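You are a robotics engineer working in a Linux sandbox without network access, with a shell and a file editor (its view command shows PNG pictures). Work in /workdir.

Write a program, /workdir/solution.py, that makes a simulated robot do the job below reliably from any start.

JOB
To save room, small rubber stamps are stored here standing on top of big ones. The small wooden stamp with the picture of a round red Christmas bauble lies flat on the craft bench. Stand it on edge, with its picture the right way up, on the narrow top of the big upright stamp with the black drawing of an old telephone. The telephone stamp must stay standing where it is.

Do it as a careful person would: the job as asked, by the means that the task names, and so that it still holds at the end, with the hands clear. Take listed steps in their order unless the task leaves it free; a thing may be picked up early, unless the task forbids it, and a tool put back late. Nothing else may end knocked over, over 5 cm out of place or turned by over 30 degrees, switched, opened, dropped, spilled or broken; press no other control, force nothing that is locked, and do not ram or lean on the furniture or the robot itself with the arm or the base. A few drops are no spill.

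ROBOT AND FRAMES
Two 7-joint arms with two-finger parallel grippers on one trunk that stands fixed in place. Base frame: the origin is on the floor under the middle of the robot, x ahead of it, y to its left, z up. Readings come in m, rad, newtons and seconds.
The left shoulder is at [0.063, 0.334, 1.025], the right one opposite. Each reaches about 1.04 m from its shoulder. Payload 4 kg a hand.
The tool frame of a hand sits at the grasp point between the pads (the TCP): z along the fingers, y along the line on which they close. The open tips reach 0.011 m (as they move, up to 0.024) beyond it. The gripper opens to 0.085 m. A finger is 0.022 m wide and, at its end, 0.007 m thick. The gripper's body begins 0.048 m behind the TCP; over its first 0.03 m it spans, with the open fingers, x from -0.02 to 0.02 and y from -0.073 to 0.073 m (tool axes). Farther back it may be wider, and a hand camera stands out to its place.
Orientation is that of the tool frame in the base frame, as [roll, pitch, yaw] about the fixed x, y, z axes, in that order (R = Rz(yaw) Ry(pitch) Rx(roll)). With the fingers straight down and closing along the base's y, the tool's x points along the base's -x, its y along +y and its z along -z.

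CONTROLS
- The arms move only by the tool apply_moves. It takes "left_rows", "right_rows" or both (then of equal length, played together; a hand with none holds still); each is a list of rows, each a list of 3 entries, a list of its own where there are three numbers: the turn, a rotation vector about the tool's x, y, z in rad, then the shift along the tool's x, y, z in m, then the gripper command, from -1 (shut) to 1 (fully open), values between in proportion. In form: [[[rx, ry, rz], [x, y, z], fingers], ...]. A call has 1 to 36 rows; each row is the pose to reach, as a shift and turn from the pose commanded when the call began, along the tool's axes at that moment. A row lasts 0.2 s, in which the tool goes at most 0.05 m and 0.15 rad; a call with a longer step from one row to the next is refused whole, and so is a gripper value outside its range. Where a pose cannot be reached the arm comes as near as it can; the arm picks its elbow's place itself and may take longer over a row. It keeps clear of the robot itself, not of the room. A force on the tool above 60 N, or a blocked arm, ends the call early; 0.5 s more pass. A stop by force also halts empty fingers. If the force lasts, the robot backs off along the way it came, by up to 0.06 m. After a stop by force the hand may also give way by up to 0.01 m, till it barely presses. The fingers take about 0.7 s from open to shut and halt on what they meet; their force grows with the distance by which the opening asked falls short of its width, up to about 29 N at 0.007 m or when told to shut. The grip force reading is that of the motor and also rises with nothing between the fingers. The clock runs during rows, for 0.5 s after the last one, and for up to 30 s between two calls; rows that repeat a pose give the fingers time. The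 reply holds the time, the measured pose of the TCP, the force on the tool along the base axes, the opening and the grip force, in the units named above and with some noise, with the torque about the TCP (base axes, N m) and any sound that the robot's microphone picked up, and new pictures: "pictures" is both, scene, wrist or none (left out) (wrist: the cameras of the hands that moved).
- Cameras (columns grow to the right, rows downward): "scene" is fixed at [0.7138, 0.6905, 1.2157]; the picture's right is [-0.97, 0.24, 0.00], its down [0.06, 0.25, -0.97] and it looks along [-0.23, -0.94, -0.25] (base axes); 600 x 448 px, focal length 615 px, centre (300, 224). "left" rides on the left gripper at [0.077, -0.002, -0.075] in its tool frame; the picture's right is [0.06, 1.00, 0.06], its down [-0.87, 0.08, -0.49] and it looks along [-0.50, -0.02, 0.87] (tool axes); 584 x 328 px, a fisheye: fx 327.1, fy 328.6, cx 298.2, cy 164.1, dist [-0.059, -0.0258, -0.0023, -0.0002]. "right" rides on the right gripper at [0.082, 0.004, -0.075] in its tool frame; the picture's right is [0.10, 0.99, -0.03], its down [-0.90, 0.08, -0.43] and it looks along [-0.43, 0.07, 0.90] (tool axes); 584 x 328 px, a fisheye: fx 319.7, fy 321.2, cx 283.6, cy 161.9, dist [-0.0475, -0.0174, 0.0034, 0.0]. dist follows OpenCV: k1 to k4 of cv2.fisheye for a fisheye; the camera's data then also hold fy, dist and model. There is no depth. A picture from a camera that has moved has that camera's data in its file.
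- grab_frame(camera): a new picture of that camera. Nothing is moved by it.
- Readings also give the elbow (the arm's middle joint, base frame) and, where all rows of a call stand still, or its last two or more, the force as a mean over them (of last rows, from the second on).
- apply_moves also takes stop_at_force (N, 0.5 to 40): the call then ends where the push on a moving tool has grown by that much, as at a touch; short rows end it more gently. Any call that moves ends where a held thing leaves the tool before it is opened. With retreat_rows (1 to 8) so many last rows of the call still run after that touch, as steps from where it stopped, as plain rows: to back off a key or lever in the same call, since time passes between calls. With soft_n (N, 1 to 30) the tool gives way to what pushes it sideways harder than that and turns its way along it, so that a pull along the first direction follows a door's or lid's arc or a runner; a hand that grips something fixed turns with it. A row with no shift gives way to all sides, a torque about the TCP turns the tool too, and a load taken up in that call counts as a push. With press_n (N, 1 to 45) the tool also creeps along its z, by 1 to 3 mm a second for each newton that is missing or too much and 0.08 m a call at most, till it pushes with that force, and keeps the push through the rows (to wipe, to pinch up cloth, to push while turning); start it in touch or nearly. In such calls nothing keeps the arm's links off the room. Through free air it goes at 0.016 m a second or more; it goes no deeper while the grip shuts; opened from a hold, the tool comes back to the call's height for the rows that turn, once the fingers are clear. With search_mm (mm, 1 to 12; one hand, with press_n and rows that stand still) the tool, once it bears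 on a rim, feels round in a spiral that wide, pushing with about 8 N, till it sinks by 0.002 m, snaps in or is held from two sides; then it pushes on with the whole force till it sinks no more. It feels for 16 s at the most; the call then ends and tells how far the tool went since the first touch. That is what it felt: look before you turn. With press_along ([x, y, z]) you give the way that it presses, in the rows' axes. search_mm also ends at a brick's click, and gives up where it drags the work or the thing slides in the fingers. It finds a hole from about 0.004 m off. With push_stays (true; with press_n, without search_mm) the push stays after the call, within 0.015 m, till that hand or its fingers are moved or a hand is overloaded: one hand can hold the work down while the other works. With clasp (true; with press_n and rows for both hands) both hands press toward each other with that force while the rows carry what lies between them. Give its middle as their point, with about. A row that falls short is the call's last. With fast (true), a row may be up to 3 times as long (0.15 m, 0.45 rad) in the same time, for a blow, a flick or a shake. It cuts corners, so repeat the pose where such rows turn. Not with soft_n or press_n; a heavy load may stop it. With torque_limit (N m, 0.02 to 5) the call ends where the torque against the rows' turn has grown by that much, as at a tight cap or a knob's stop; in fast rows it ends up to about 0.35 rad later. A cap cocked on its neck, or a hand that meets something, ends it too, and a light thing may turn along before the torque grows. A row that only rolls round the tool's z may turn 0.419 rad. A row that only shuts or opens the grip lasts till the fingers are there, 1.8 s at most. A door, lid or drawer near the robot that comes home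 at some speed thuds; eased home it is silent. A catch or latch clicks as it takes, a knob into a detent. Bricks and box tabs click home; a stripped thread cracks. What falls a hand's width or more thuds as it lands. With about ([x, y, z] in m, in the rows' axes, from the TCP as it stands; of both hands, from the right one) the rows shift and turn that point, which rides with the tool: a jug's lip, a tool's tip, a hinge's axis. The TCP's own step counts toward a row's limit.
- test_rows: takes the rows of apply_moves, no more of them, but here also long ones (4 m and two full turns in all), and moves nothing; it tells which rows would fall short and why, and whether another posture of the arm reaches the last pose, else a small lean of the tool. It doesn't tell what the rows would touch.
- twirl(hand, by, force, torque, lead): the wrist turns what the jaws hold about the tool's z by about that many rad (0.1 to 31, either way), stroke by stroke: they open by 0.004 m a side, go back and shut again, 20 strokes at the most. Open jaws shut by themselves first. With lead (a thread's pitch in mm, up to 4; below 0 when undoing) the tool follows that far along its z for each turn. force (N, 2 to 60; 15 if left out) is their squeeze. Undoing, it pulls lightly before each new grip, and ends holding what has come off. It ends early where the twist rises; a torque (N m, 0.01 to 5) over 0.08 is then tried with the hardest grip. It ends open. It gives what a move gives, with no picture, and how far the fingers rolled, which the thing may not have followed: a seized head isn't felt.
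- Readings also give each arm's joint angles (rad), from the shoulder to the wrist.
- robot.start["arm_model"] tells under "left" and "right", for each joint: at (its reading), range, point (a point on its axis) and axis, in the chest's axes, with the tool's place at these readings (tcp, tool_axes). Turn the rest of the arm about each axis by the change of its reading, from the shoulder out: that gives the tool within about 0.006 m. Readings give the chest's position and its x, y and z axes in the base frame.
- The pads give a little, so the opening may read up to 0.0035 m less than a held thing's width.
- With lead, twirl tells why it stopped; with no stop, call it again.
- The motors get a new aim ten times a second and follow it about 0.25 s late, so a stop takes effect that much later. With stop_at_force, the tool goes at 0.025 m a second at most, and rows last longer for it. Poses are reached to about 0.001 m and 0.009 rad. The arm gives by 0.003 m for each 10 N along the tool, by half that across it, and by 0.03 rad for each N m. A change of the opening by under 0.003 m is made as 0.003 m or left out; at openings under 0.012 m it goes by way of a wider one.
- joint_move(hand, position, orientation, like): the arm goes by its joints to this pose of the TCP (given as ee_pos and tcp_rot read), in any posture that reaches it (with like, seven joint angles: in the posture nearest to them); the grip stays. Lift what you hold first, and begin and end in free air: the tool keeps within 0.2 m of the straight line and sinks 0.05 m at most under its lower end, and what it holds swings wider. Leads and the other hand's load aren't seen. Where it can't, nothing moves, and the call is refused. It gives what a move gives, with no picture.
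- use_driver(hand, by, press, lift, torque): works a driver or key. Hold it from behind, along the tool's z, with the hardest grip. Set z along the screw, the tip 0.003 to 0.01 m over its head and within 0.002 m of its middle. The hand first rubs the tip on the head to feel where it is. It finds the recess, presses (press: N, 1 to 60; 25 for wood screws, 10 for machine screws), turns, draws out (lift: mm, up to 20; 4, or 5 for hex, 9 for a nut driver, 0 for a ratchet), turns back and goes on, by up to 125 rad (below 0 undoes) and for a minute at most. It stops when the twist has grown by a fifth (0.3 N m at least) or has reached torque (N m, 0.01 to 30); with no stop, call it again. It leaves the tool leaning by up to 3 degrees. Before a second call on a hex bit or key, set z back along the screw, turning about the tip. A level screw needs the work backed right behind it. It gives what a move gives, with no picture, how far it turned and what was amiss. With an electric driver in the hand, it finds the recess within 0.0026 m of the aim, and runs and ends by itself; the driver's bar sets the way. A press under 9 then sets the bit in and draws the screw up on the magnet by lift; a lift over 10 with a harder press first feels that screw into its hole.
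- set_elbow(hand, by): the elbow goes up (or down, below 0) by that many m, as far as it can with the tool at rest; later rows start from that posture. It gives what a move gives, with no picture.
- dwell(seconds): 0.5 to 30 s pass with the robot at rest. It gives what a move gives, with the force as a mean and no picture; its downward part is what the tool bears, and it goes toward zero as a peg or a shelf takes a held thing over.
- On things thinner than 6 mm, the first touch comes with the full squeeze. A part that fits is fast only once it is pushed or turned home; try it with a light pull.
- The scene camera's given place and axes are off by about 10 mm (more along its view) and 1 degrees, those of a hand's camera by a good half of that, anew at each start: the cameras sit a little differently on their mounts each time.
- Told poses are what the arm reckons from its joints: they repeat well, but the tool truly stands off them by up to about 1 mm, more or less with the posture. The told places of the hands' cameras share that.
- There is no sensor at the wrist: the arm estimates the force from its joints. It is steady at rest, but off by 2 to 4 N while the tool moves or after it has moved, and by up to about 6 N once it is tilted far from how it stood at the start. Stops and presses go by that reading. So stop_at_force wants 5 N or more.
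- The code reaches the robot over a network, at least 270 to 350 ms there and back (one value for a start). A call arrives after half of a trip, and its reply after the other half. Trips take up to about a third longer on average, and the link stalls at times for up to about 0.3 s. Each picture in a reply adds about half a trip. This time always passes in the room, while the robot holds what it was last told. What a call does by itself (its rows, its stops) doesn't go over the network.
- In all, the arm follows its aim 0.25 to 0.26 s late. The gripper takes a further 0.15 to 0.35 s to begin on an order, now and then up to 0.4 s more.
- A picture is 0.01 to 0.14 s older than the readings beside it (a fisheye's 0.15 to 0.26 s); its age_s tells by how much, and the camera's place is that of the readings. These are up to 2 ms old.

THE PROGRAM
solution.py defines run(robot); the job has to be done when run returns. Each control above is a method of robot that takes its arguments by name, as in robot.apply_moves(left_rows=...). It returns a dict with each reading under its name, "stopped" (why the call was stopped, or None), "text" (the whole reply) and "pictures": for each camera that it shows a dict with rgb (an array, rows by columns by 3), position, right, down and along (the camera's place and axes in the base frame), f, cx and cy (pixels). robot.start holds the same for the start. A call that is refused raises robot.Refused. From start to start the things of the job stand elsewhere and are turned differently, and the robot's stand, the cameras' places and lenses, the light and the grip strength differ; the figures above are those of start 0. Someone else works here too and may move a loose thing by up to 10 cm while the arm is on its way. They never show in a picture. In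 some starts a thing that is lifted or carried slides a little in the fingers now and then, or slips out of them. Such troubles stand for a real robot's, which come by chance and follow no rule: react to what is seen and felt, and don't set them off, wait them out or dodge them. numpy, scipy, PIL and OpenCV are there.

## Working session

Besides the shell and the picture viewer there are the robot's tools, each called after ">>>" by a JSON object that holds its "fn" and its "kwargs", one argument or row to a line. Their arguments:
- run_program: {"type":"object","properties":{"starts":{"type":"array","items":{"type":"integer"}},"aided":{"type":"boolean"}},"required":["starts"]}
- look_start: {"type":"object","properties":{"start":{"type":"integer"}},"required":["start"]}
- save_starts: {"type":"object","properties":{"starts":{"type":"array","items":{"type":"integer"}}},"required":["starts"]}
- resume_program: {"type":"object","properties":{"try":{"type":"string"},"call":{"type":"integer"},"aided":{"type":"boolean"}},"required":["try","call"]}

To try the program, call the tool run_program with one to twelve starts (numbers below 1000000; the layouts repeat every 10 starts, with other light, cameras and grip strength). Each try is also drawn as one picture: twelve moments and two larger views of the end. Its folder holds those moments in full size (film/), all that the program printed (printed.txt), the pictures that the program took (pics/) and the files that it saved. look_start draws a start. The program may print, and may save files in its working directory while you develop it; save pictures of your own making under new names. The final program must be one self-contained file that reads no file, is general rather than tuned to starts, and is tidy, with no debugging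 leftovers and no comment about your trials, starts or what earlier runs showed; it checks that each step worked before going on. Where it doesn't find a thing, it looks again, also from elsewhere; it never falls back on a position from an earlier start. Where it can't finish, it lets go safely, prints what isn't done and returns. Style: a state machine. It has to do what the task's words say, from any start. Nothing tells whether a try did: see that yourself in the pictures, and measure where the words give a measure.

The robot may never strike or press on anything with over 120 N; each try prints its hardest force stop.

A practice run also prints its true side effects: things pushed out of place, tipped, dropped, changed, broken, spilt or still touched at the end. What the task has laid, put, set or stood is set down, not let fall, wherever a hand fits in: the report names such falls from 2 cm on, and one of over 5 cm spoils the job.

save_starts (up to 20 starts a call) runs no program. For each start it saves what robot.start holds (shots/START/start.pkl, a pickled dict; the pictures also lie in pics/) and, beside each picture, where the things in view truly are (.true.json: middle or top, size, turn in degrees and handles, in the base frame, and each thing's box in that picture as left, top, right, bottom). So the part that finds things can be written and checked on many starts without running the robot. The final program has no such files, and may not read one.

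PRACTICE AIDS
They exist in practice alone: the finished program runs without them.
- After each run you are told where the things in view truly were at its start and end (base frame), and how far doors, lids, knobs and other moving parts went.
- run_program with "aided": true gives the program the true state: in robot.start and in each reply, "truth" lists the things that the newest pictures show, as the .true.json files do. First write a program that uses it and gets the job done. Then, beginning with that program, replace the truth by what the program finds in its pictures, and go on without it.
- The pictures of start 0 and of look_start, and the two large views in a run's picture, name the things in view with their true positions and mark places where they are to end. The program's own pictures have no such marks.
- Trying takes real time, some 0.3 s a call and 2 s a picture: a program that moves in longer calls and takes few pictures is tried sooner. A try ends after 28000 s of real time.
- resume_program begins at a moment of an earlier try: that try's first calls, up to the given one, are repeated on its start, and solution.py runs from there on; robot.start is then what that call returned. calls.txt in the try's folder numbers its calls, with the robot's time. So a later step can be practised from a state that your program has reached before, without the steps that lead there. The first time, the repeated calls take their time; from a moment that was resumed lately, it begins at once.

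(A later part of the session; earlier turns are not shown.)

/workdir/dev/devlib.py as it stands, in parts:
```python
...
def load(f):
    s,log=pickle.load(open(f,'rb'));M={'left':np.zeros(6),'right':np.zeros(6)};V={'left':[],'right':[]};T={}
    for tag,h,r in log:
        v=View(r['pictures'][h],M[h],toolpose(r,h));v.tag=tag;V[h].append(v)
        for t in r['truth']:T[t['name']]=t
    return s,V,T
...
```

>>> {"fn": "run_program", "kwargs": {
  "starts": [600370,611481,622592,633603,644714,655825,666936,677047,688158,699269,710379,721487]
}}

```text
start 600370: the program ran to its end; ended at 226 s after 101 calls; force stops 0; side effects: none; picture: runs/024_start600370/film.png
truly, at the start (base frame, m): bauble stamp middle [0.754, -0.077, 0.875], turned -80.0 degrees; telephone stamp middle [0.718, 0.132, 0.906], turned 31.0 degrees
truly, at the end (base frame, m): bauble stamp middle [0.72, 0.129, 0.977], turned -150.0 degrees; telephone stamp middle [0.718, 0.132, 0.906], turned 31.0 degrees; leaf stamp middle [0.845, 0.311, 0.875], turned -123.0 degrees; greeting stamp middle [0.862, 0.171, 0.875], turned -115.0 degrees; lamp head middle [0.709, -0.739, 1.056], turned to 0.0 degrees (shut -80.0, open 20.0); star stamp middle [0.952, 0.22, 0.875], turned -57.0 degrees; ink pad middle [0.872, 0.03, 0.871], turned -108.0 degrees; daisy stamp middle [0.965, 0.321, 0.875], turned -47.0 degrees; snowflake stamp middle [0.977, 0.117, 0.875], turned -94.0 degrees
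truly, parts that move: lamp head turns from -80 (shut) to 20 (open) degrees: 0 at the start, 0 to 0 on the way, 0 at the end
Done: the bauble stamp stands upright on the telephone stamp.

start 611481: the program ran to its end; ended at 222 s after 98 calls; force stops 0; side effects: none; picture: runs/024_start611481/film.png
truly, at the start (base frame, m): bauble stamp middle [0.705, -0.175, 0.862], turned -78.0 degrees; telephone stamp middle [0.687, 0.124, 0.893], turned -26.0 degrees; lamp head middle [0.557, -0.83, 1.044], turned to 0.0 degrees (shut -80.0, open 20.0)
truly, at the end (base frame, m): bauble stamp middle [0.686, 0.123, 0.964], turned -26.0 degrees; telephone stamp middle [0.687, 0.124, 0.893], turned -26.0 degrees; greeting stamp middle [0.864, 0.061, 0.862], turned -66.0 degrees; ink pad middle [0.865, -0.122, 0.858], turned -114.0 degrees; leaf stamp middle [0.881, 0.178, 0.862], turned -126.0 degrees; snowflake stamp middle [0.97, -0.039, 0.862], turned -39.0 degrees; star stamp middle [0.975, 0.076, 0.862], turned -80.0 degrees; daisy stamp middle [0.976, 0.162, 0.862], turned -51.0 degrees; blank card middle [0.802, -0.3, 0.851], turned -90.0 degrees; ink pad lid middle [0.955, -0.173, 0.857], turned -109.0 degrees
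truly, parts that move: lamp head turns from -80 (shut) to 20 (open) degrees: 0 at the start, 0 to 0 on the way, 0 at the end
Setback: stopped in row 10 (right hand): the held thing left the tool; the commanded pose is now the measured one
Done: the bauble stamp stands upright on the telephone stamp.

start 622592: the program ran to its end; ended at 176 s after 77 calls; force stops 0; side effects: none; picture: runs/024_start622592/film.png
truly, at the start (base frame, m): bauble stamp middle [0.797, -0.199, 0.873], turned -94.0 degrees; telephone stamp middle [0.745, 0.109, 0.904], turned -180.0 degrees
truly, at the end (base frame, m): bauble stamp middle [0.743, 0.111, 0.975], turned 0.0 degrees; telephone stamp middle [0.745, 0.109, 0.904], turned -180.0 degrees; ink pad middle [0.899, -0.097, 0.869], turned -54.0 degrees; greeting stamp middle [0.938, 0.025, 0.873], turned -124.0 degrees; leaf stamp middle [0.938, 0.162, 0.873], turned -29.0 degrees; snowflake stamp middle [1.037, -0.048, 0.873], turned -122.0 degrees; blank card middle [0.866, -0.315, 0.862], turned -136.0 degrees; ink pad lid middle [1.026, -0.166, 0.867], turned -114.0 degrees; star stamp middle [1.041, 0.051, 0.873], turned -100.0 degrees; daisy stamp middle [1.061, 0.157, 0.873], turned -68.0 degrees; let it snow stamp middle [1.15, -0.081, 0.877], turned -96.0 degrees
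Done: the bauble stamp stands upright on the telephone stamp.

start 633603: the program ran to its end; ended at 204 s after 99 calls; force stops 0; side effects: none; picture: runs/024_start633603/film.png
truly, at the start (base frame, m): bauble stamp middle [0.809, -0.065, 0.866], turned -96.0 degrees; telephone stamp middle [0.711, 0.159, 0.897], turned -45.0 degrees
truly, at the end (base frame, m): bauble stamp middle [0.709, 0.158, 0.968], turned -45.0 degrees; telephone stamp middle [0.711, 0.159, 0.897], turned -45.0 degrees; lamp head middle [0.8, -0.725, 1.048], turned to 0.0 degrees (shut -80.0, open 20.0); ink pad middle [0.928, -0.014, 0.862], turned -61.0 degrees; greeting stamp middle [0.931, 0.21, 0.866], turned -91.0 degrees; leaf stamp middle [0.896, 0.343, 0.866], turned -91.0 degrees
truly, parts that move: lamp head turns from -80 (shut) to 20 (open) degrees: 0 at the start, 0 to 0 on the way, 0 at the end
Done: the bauble stamp stands upright on the telephone stamp.

start 644714: the program ran to its end; ended at 157 s after 74 calls; force stops 0; side effects: none; picture: runs/024_start644714/film.png
truly, at the start (base frame, m): bauble stamp middle [0.823, -0.083, 0.873], turned -103.0 degrees; telephone stamp middle [0.726, 0.212, 0.904], turned 167.0 degrees
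truly, at the end (base frame, m): bauble stamp middle [0.725, 0.216, 0.975], turned -14.0 degrees; telephone stamp middle [0.726, 0.212, 0.904], turned 167.0 degrees; greeting stamp middle [0.924, 0.162, 0.873], turned -135.0 degrees; ink pad middle [0.934, -0.046, 0.869], turned -107.0 degrees; leaf stamp middle [0.928, 0.317, 0.873], turned -73.0 degrees; star stamp middle [1.03, 0.198, 0.873], turned -159.0 degrees; snowflake stamp middle [1.051, 0.081, 0.873], turned -112.0 degrees; blank card middle [0.912, -0.217, 0.862], turned -76.0 degrees; ink pad lid middle [1.048, -0.05, 0.867], turned -91.0 degrees; daisy stamp middle [1.026, 0.295, 0.873], turned -119.0 degrees
Done: the bauble stamp stands upright on the telephone stamp.

start 655825: the program ran to its end; ended at 298 s after 137 calls; force stops 0; side effects: none; picture: runs/024_start655825/film.png
truly, at the start (base frame, m): bauble stamp middle [0.825, -0.123, 0.868], turned -77.0 degrees; telephone stamp middle [0.774, 0.151, 0.899], turned -8.0 degrees
truly, at the end (base frame, m): bauble stamp middle [0.774, 0.149, 0.97], turned -8.0 degrees; telephone stamp middle [0.774, 0.151, 0.899], turned -8.0 degrees; ink pad middle [0.892, -0.028, 0.864], turned -128.0 degrees; greeting stamp middle [0.931, 0.147, 0.868], turned -115.0 degrees; blank card middle [0.955, -0.208, 0.857], turned -89.0 degrees; ink pad lid middle [1.049, -0.054, 0.863], turned -93.0 degrees; snowflake stamp middle [1.053, 0.078, 0.868], turned -72.0 degrees; leaf stamp middle [0.912, 0.27, 0.868], turned -50.0 degrees; star stamp middle [1.037, 0.161, 0.868], turned -134.0 degrees; daisy stamp middle [1.035, 0.28, 0.868], turned -77.0 degrees; let it snow stamp middle [1.158, 0.057, 0.872], turned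 -88.0 degrees
Setback: stopped in row 4 (right hand): the held thing left the tool; the commanded pose is now the measured one
Setback: stopped in row 26 (right hand): the held thing left the tool; the commanded pose is now the measured one
Done: the bauble stamp stands upright on the telephone stamp.

start 666936: the program ran to its end; ended at 166 s after 76 calls; force stops 0; side effects: none; picture: runs/024_start666936/film.png
truly, at the start (base frame, m): bauble stamp middle [0.726, -0.206, 0.878], turned -110.0 degrees; telephone stamp middle [0.639, 0.079, 0.909], turned -50.0 degrees
truly, at the end (base frame, m): bauble stamp middle [0.637, 0.078, 0.98], turned -50.0 degrees; telephone stamp middle [0.639, 0.079, 0.909], turned -50.0 degrees; greeting stamp middle [0.869, 0.043, 0.878], turned -105.0 degrees; ink pad middle [0.831, -0.161, 0.874], turned -102.0 degrees; leaf stamp middle [0.874, 0.172, 0.878], turned -89.0 degrees
Done: the bauble stamp stands upright on the telephone stamp.

start 677047: the program ran to its end; ended at 220 s after 101 calls; force stops 0; side effects: none; picture: runs/024_start677047/film.png
truly, at the start (base frame, m): bauble stamp middle [0.814, -0.038, 0.882], turned -77.0 degrees; telephone stamp middle [0.785, 0.161, 0.912], turned 79.0 degrees
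truly, at the end (base frame, m): bauble stamp middle [0.789, 0.16, 0.983], turned -101.0 degrees; telephone stamp middle [0.785, 0.161, 0.912], turned 79.0 degrees; greeting stamp middle [0.911, 0.221, 0.882], turned -119.0 degrees; ink pad middle [0.906, 0.077, 0.878], turned -72.0 degrees; leaf stamp middle [0.899, 0.336, 0.882], turned -122.0 degrees; lamp head middle [0.774, -0.712, 1.063], turned to 0.0 degrees (shut -80.0, open 20.0); star stamp middle [1.013, 0.258, 0.882], turned -138.0 degrees; snowflake stamp middle [1.031, 0.142, 0.882], turned -69.0 degrees; daisy stamp middle [0.999, 0.352, 0.882], turned -76.0 degrees; stamp brush middle [0.889, 0.498, 0.887], turned -88.0 degrees
truly, parts that move: lamp head turns from -80 (shut) to 20 (open) degrees: 0 at the start, 0 to 0 on the way, 0 at the end
Done: the bauble stamp stands upright on the telephone stamp.

start 688158: the program ran to its end; ended at 169 s after 77 calls; force stops 0; side effects: none; picture: runs/024_start688158/film.png
truly, at the start (base frame, m): bauble stamp middle [0.802, -0.168, 0.863], turned -110.0 degrees; telephone stamp middle [0.714, 0.05, 0.894], turned 81.0 degrees
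truly, at the end (base frame, m): bauble stamp middle [0.719, 0.051, 0.965], turned -100.0 degrees; telephone stamp middle [0.714, 0.05, 0.894], turned 81.0 degrees; greeting stamp middle [0.929, 0.072, 0.863], turned -106.0 degrees; ink pad middle [0.899, -0.063, 0.859], turned -119.0 degrees; leaf stamp middle [0.907, 0.215, 0.863], turned -134.0 degrees
Done: the bauble stamp stands upright on the telephone stamp.

start 699269: the program ran to its end; ended at 243 s after 102 calls; force stops 0; side effects: none; picture: runs/024_start699269/film.png
truly, at the start (base frame, m): bauble stamp middle [0.787, -0.221, 0.863], turned -103.0 degrees; telephone stamp middle [0.798, 0.022, 0.894], turned 34.0 degrees
truly, at the end (base frame, m): bauble stamp middle [0.802, 0.018, 0.965], turned -146.0 degrees; telephone stamp middle [0.798, 0.022, 0.894], turned 34.0 degrees; leaf stamp middle [0.927, 0.165, 0.863], turned -72.0 degrees; greeting stamp middle [0.933, 0.015, 0.863], turned -136.0 degrees; star stamp middle [1.03, 0.048, 0.863], turned -111.0 degrees; daisy stamp middle [1.044, 0.141, 0.863], turned -89.0 degrees; stamp brush middle [0.951, 0.34, 0.868], turned -67.0 degrees; ink pad middle [0.931, -0.138, 0.859], turned -110.0 degrees; snowflake stamp middle [1.043, -0.041, 0.863], turned -86.0 degrees
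Done: the bauble stamp stands upright on the telephone stamp.

start 710379: the program ran to its end; ended at 348 s after 150 calls; force stops 0; side effects: none; picture: runs/024_start710379/film.png
truly, at the start (base frame, m): bauble stamp middle [0.787, -0.221, 0.863], turned -103.0 degrees; telephone stamp middle [0.798, 0.022, 0.894], turned 34.0 degrees
truly, at the end (base frame, m): bauble stamp middle [0.801, 0.019, 0.965], turned -145.0 degrees; telephone stamp middle [0.798, 0.022, 0.894], turned 34.0 degrees; leaf stamp middle [0.927, 0.165, 0.863], turned -72.0 degrees; greeting stamp middle [0.933, 0.015, 0.863], turned -136.0 degrees; stamp brush middle [0.951, 0.34, 0.868], turned -67.0 degrees; star stamp middle [1.03, 0.048, 0.863], turned -111.0 degrees; daisy stamp middle [1.044, 0.141, 0.863], turned -89.0 degrees; ink pad middle [0.931, -0.138, 0.859], turned -110.0 degrees; snowflake stamp middle [1.043, -0.041, 0.863], turned -86.0 degrees; button stamp middle [1.083, 0.286, 0.867], turned 5.0 degrees
Setback: stopped in row 8 (left hand): the held thing left the tool; the commanded pose is now the measured one
Done: the bauble stamp stands upright on the telephone stamp.

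start 721487: the program ran to its end; ended at 211 s after 100 calls; force stops 0; side effects: none; picture: runs/024_start721487/film.png
truly, at the start (base frame, m): bauble stamp middle [0.814, -0.038, 0.882], turned -77.0 degrees; telephone stamp middle [0.785, 0.161, 0.912], turned 79.0 degrees
truly, at the end (base frame, m): bauble stamp middle [0.789, 0.161, 0.983], turned -101.0 degrees; telephone stamp middle [0.785, 0.161, 0.912], turned 79.0 degrees; greeting stamp middle [0.911, 0.221, 0.882], turned -119.0 degrees; ink pad middle [0.906, 0.077, 0.878], turned -72.0 degrees; leaf stamp middle [0.899, 0.336, 0.882], turned -122.0 degrees; lamp head middle [0.774, -0.712, 1.063], turned to 0.0 degrees (shut -80.0, open 20.0); star stamp middle [1.013, 0.258, 0.882], turned -138.0 degrees; snowflake stamp middle [1.031, 0.142, 0.882], turned -69.0 degrees; daisy stamp middle [0.999, 0.352, 0.882], turned -76.0 degrees; stamp brush middle [0.889, 0.498, 0.887], turned -88.0 degrees
truly, parts that move: lamp head turns from -80 (shut) to 20 (open) degrees: 0 at the start, 0 to 0 on the way, 0 at the end
Done: the bauble stamp stands upright on the telephone stamp.
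```

```bash
cd /workdir; python3 - <<'EOF'
import glob, cv2, json, numpy as np
T=[]
for d in sorted(glob.glob('runs/022_start*')+glob.glob('runs/024_start*')):
    f=sorted(glob.glob(d+'/pics/*.png'))[-1]
    cam=json.load(open(f[:-4]+'.json'))
    im=cv2.resize(cv2.imread(f),(420,236))
    down=cam.get('down') or [v for k,v in cam.items() if 'down' in k][0]
    if down[2]>0: im=im[::-1,::-1].copy()
    cv2.putText(im,d.split('start')[1],(8,22),0,0.6,(0,255,255),2)
    T.append(im)
cv2.imwrite('o.png',np.vstack([np.hstack(T[i:i+4]) for i in range(0,24,4)]))
EOF
grep -c "left the tool" runs/02[24]_start*/printed.txt | grep -v ":0"; grep -h Setback runs/02[24]_start*/printed.txt | grep -v "left the tool"; for f in runs/02[24]_start*/solution.py; do cmp -s $f solution.py || echo differs $f; done; grep -c "DEV" solution.py
```

```text
runs/022_start440454/printed.txt:1
runs/022_start450565/printed.txt:1
runs/022_start511122/printed.txt:2
runs/024_start611481/printed.txt:1
runs/024_start655825/printed.txt:2
runs/024_start710379/printed.txt:1
Setback: the arm can't follow the planned way
Setback: the telephone stamp is not seen where it was
0
```

View /workdir/o.png

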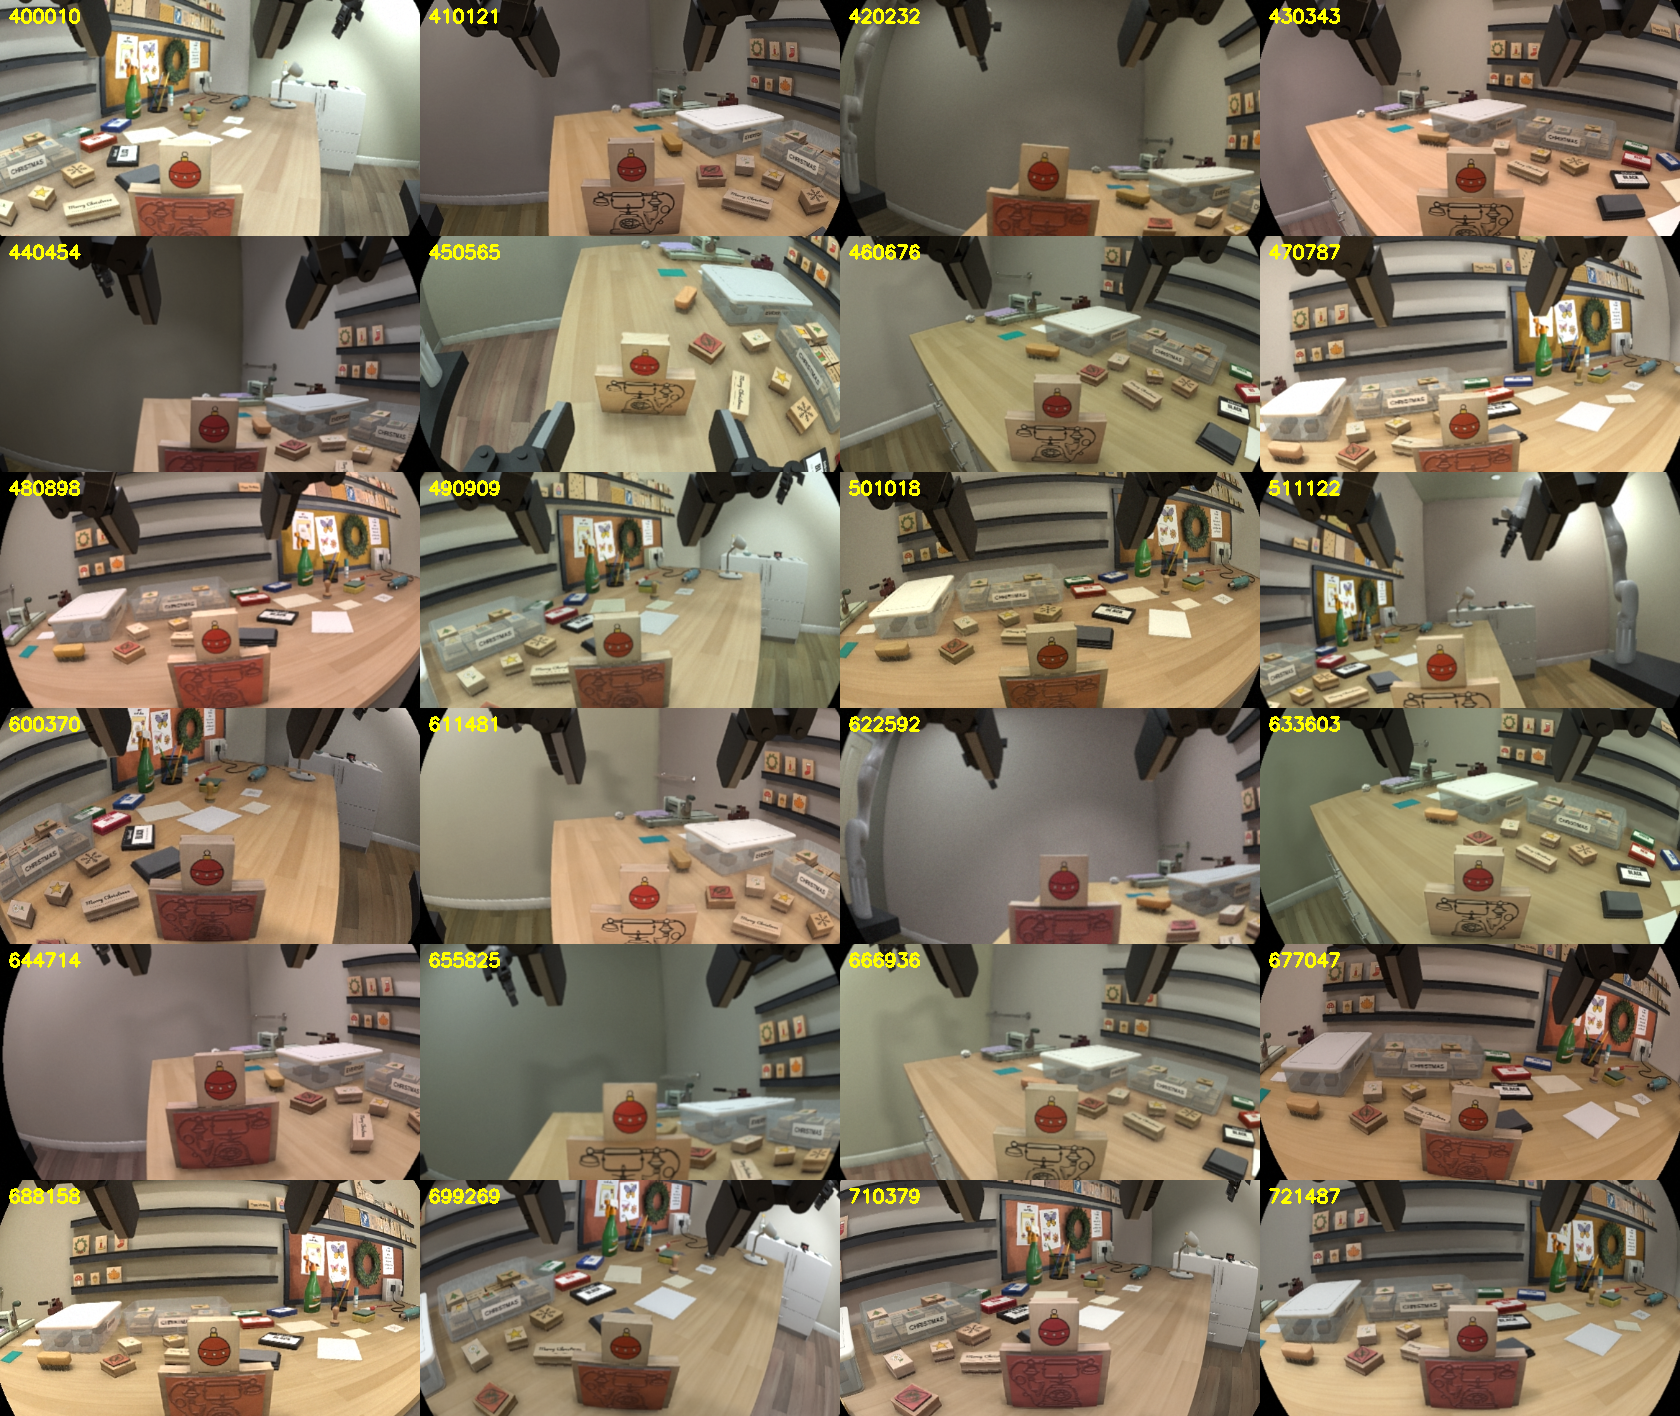

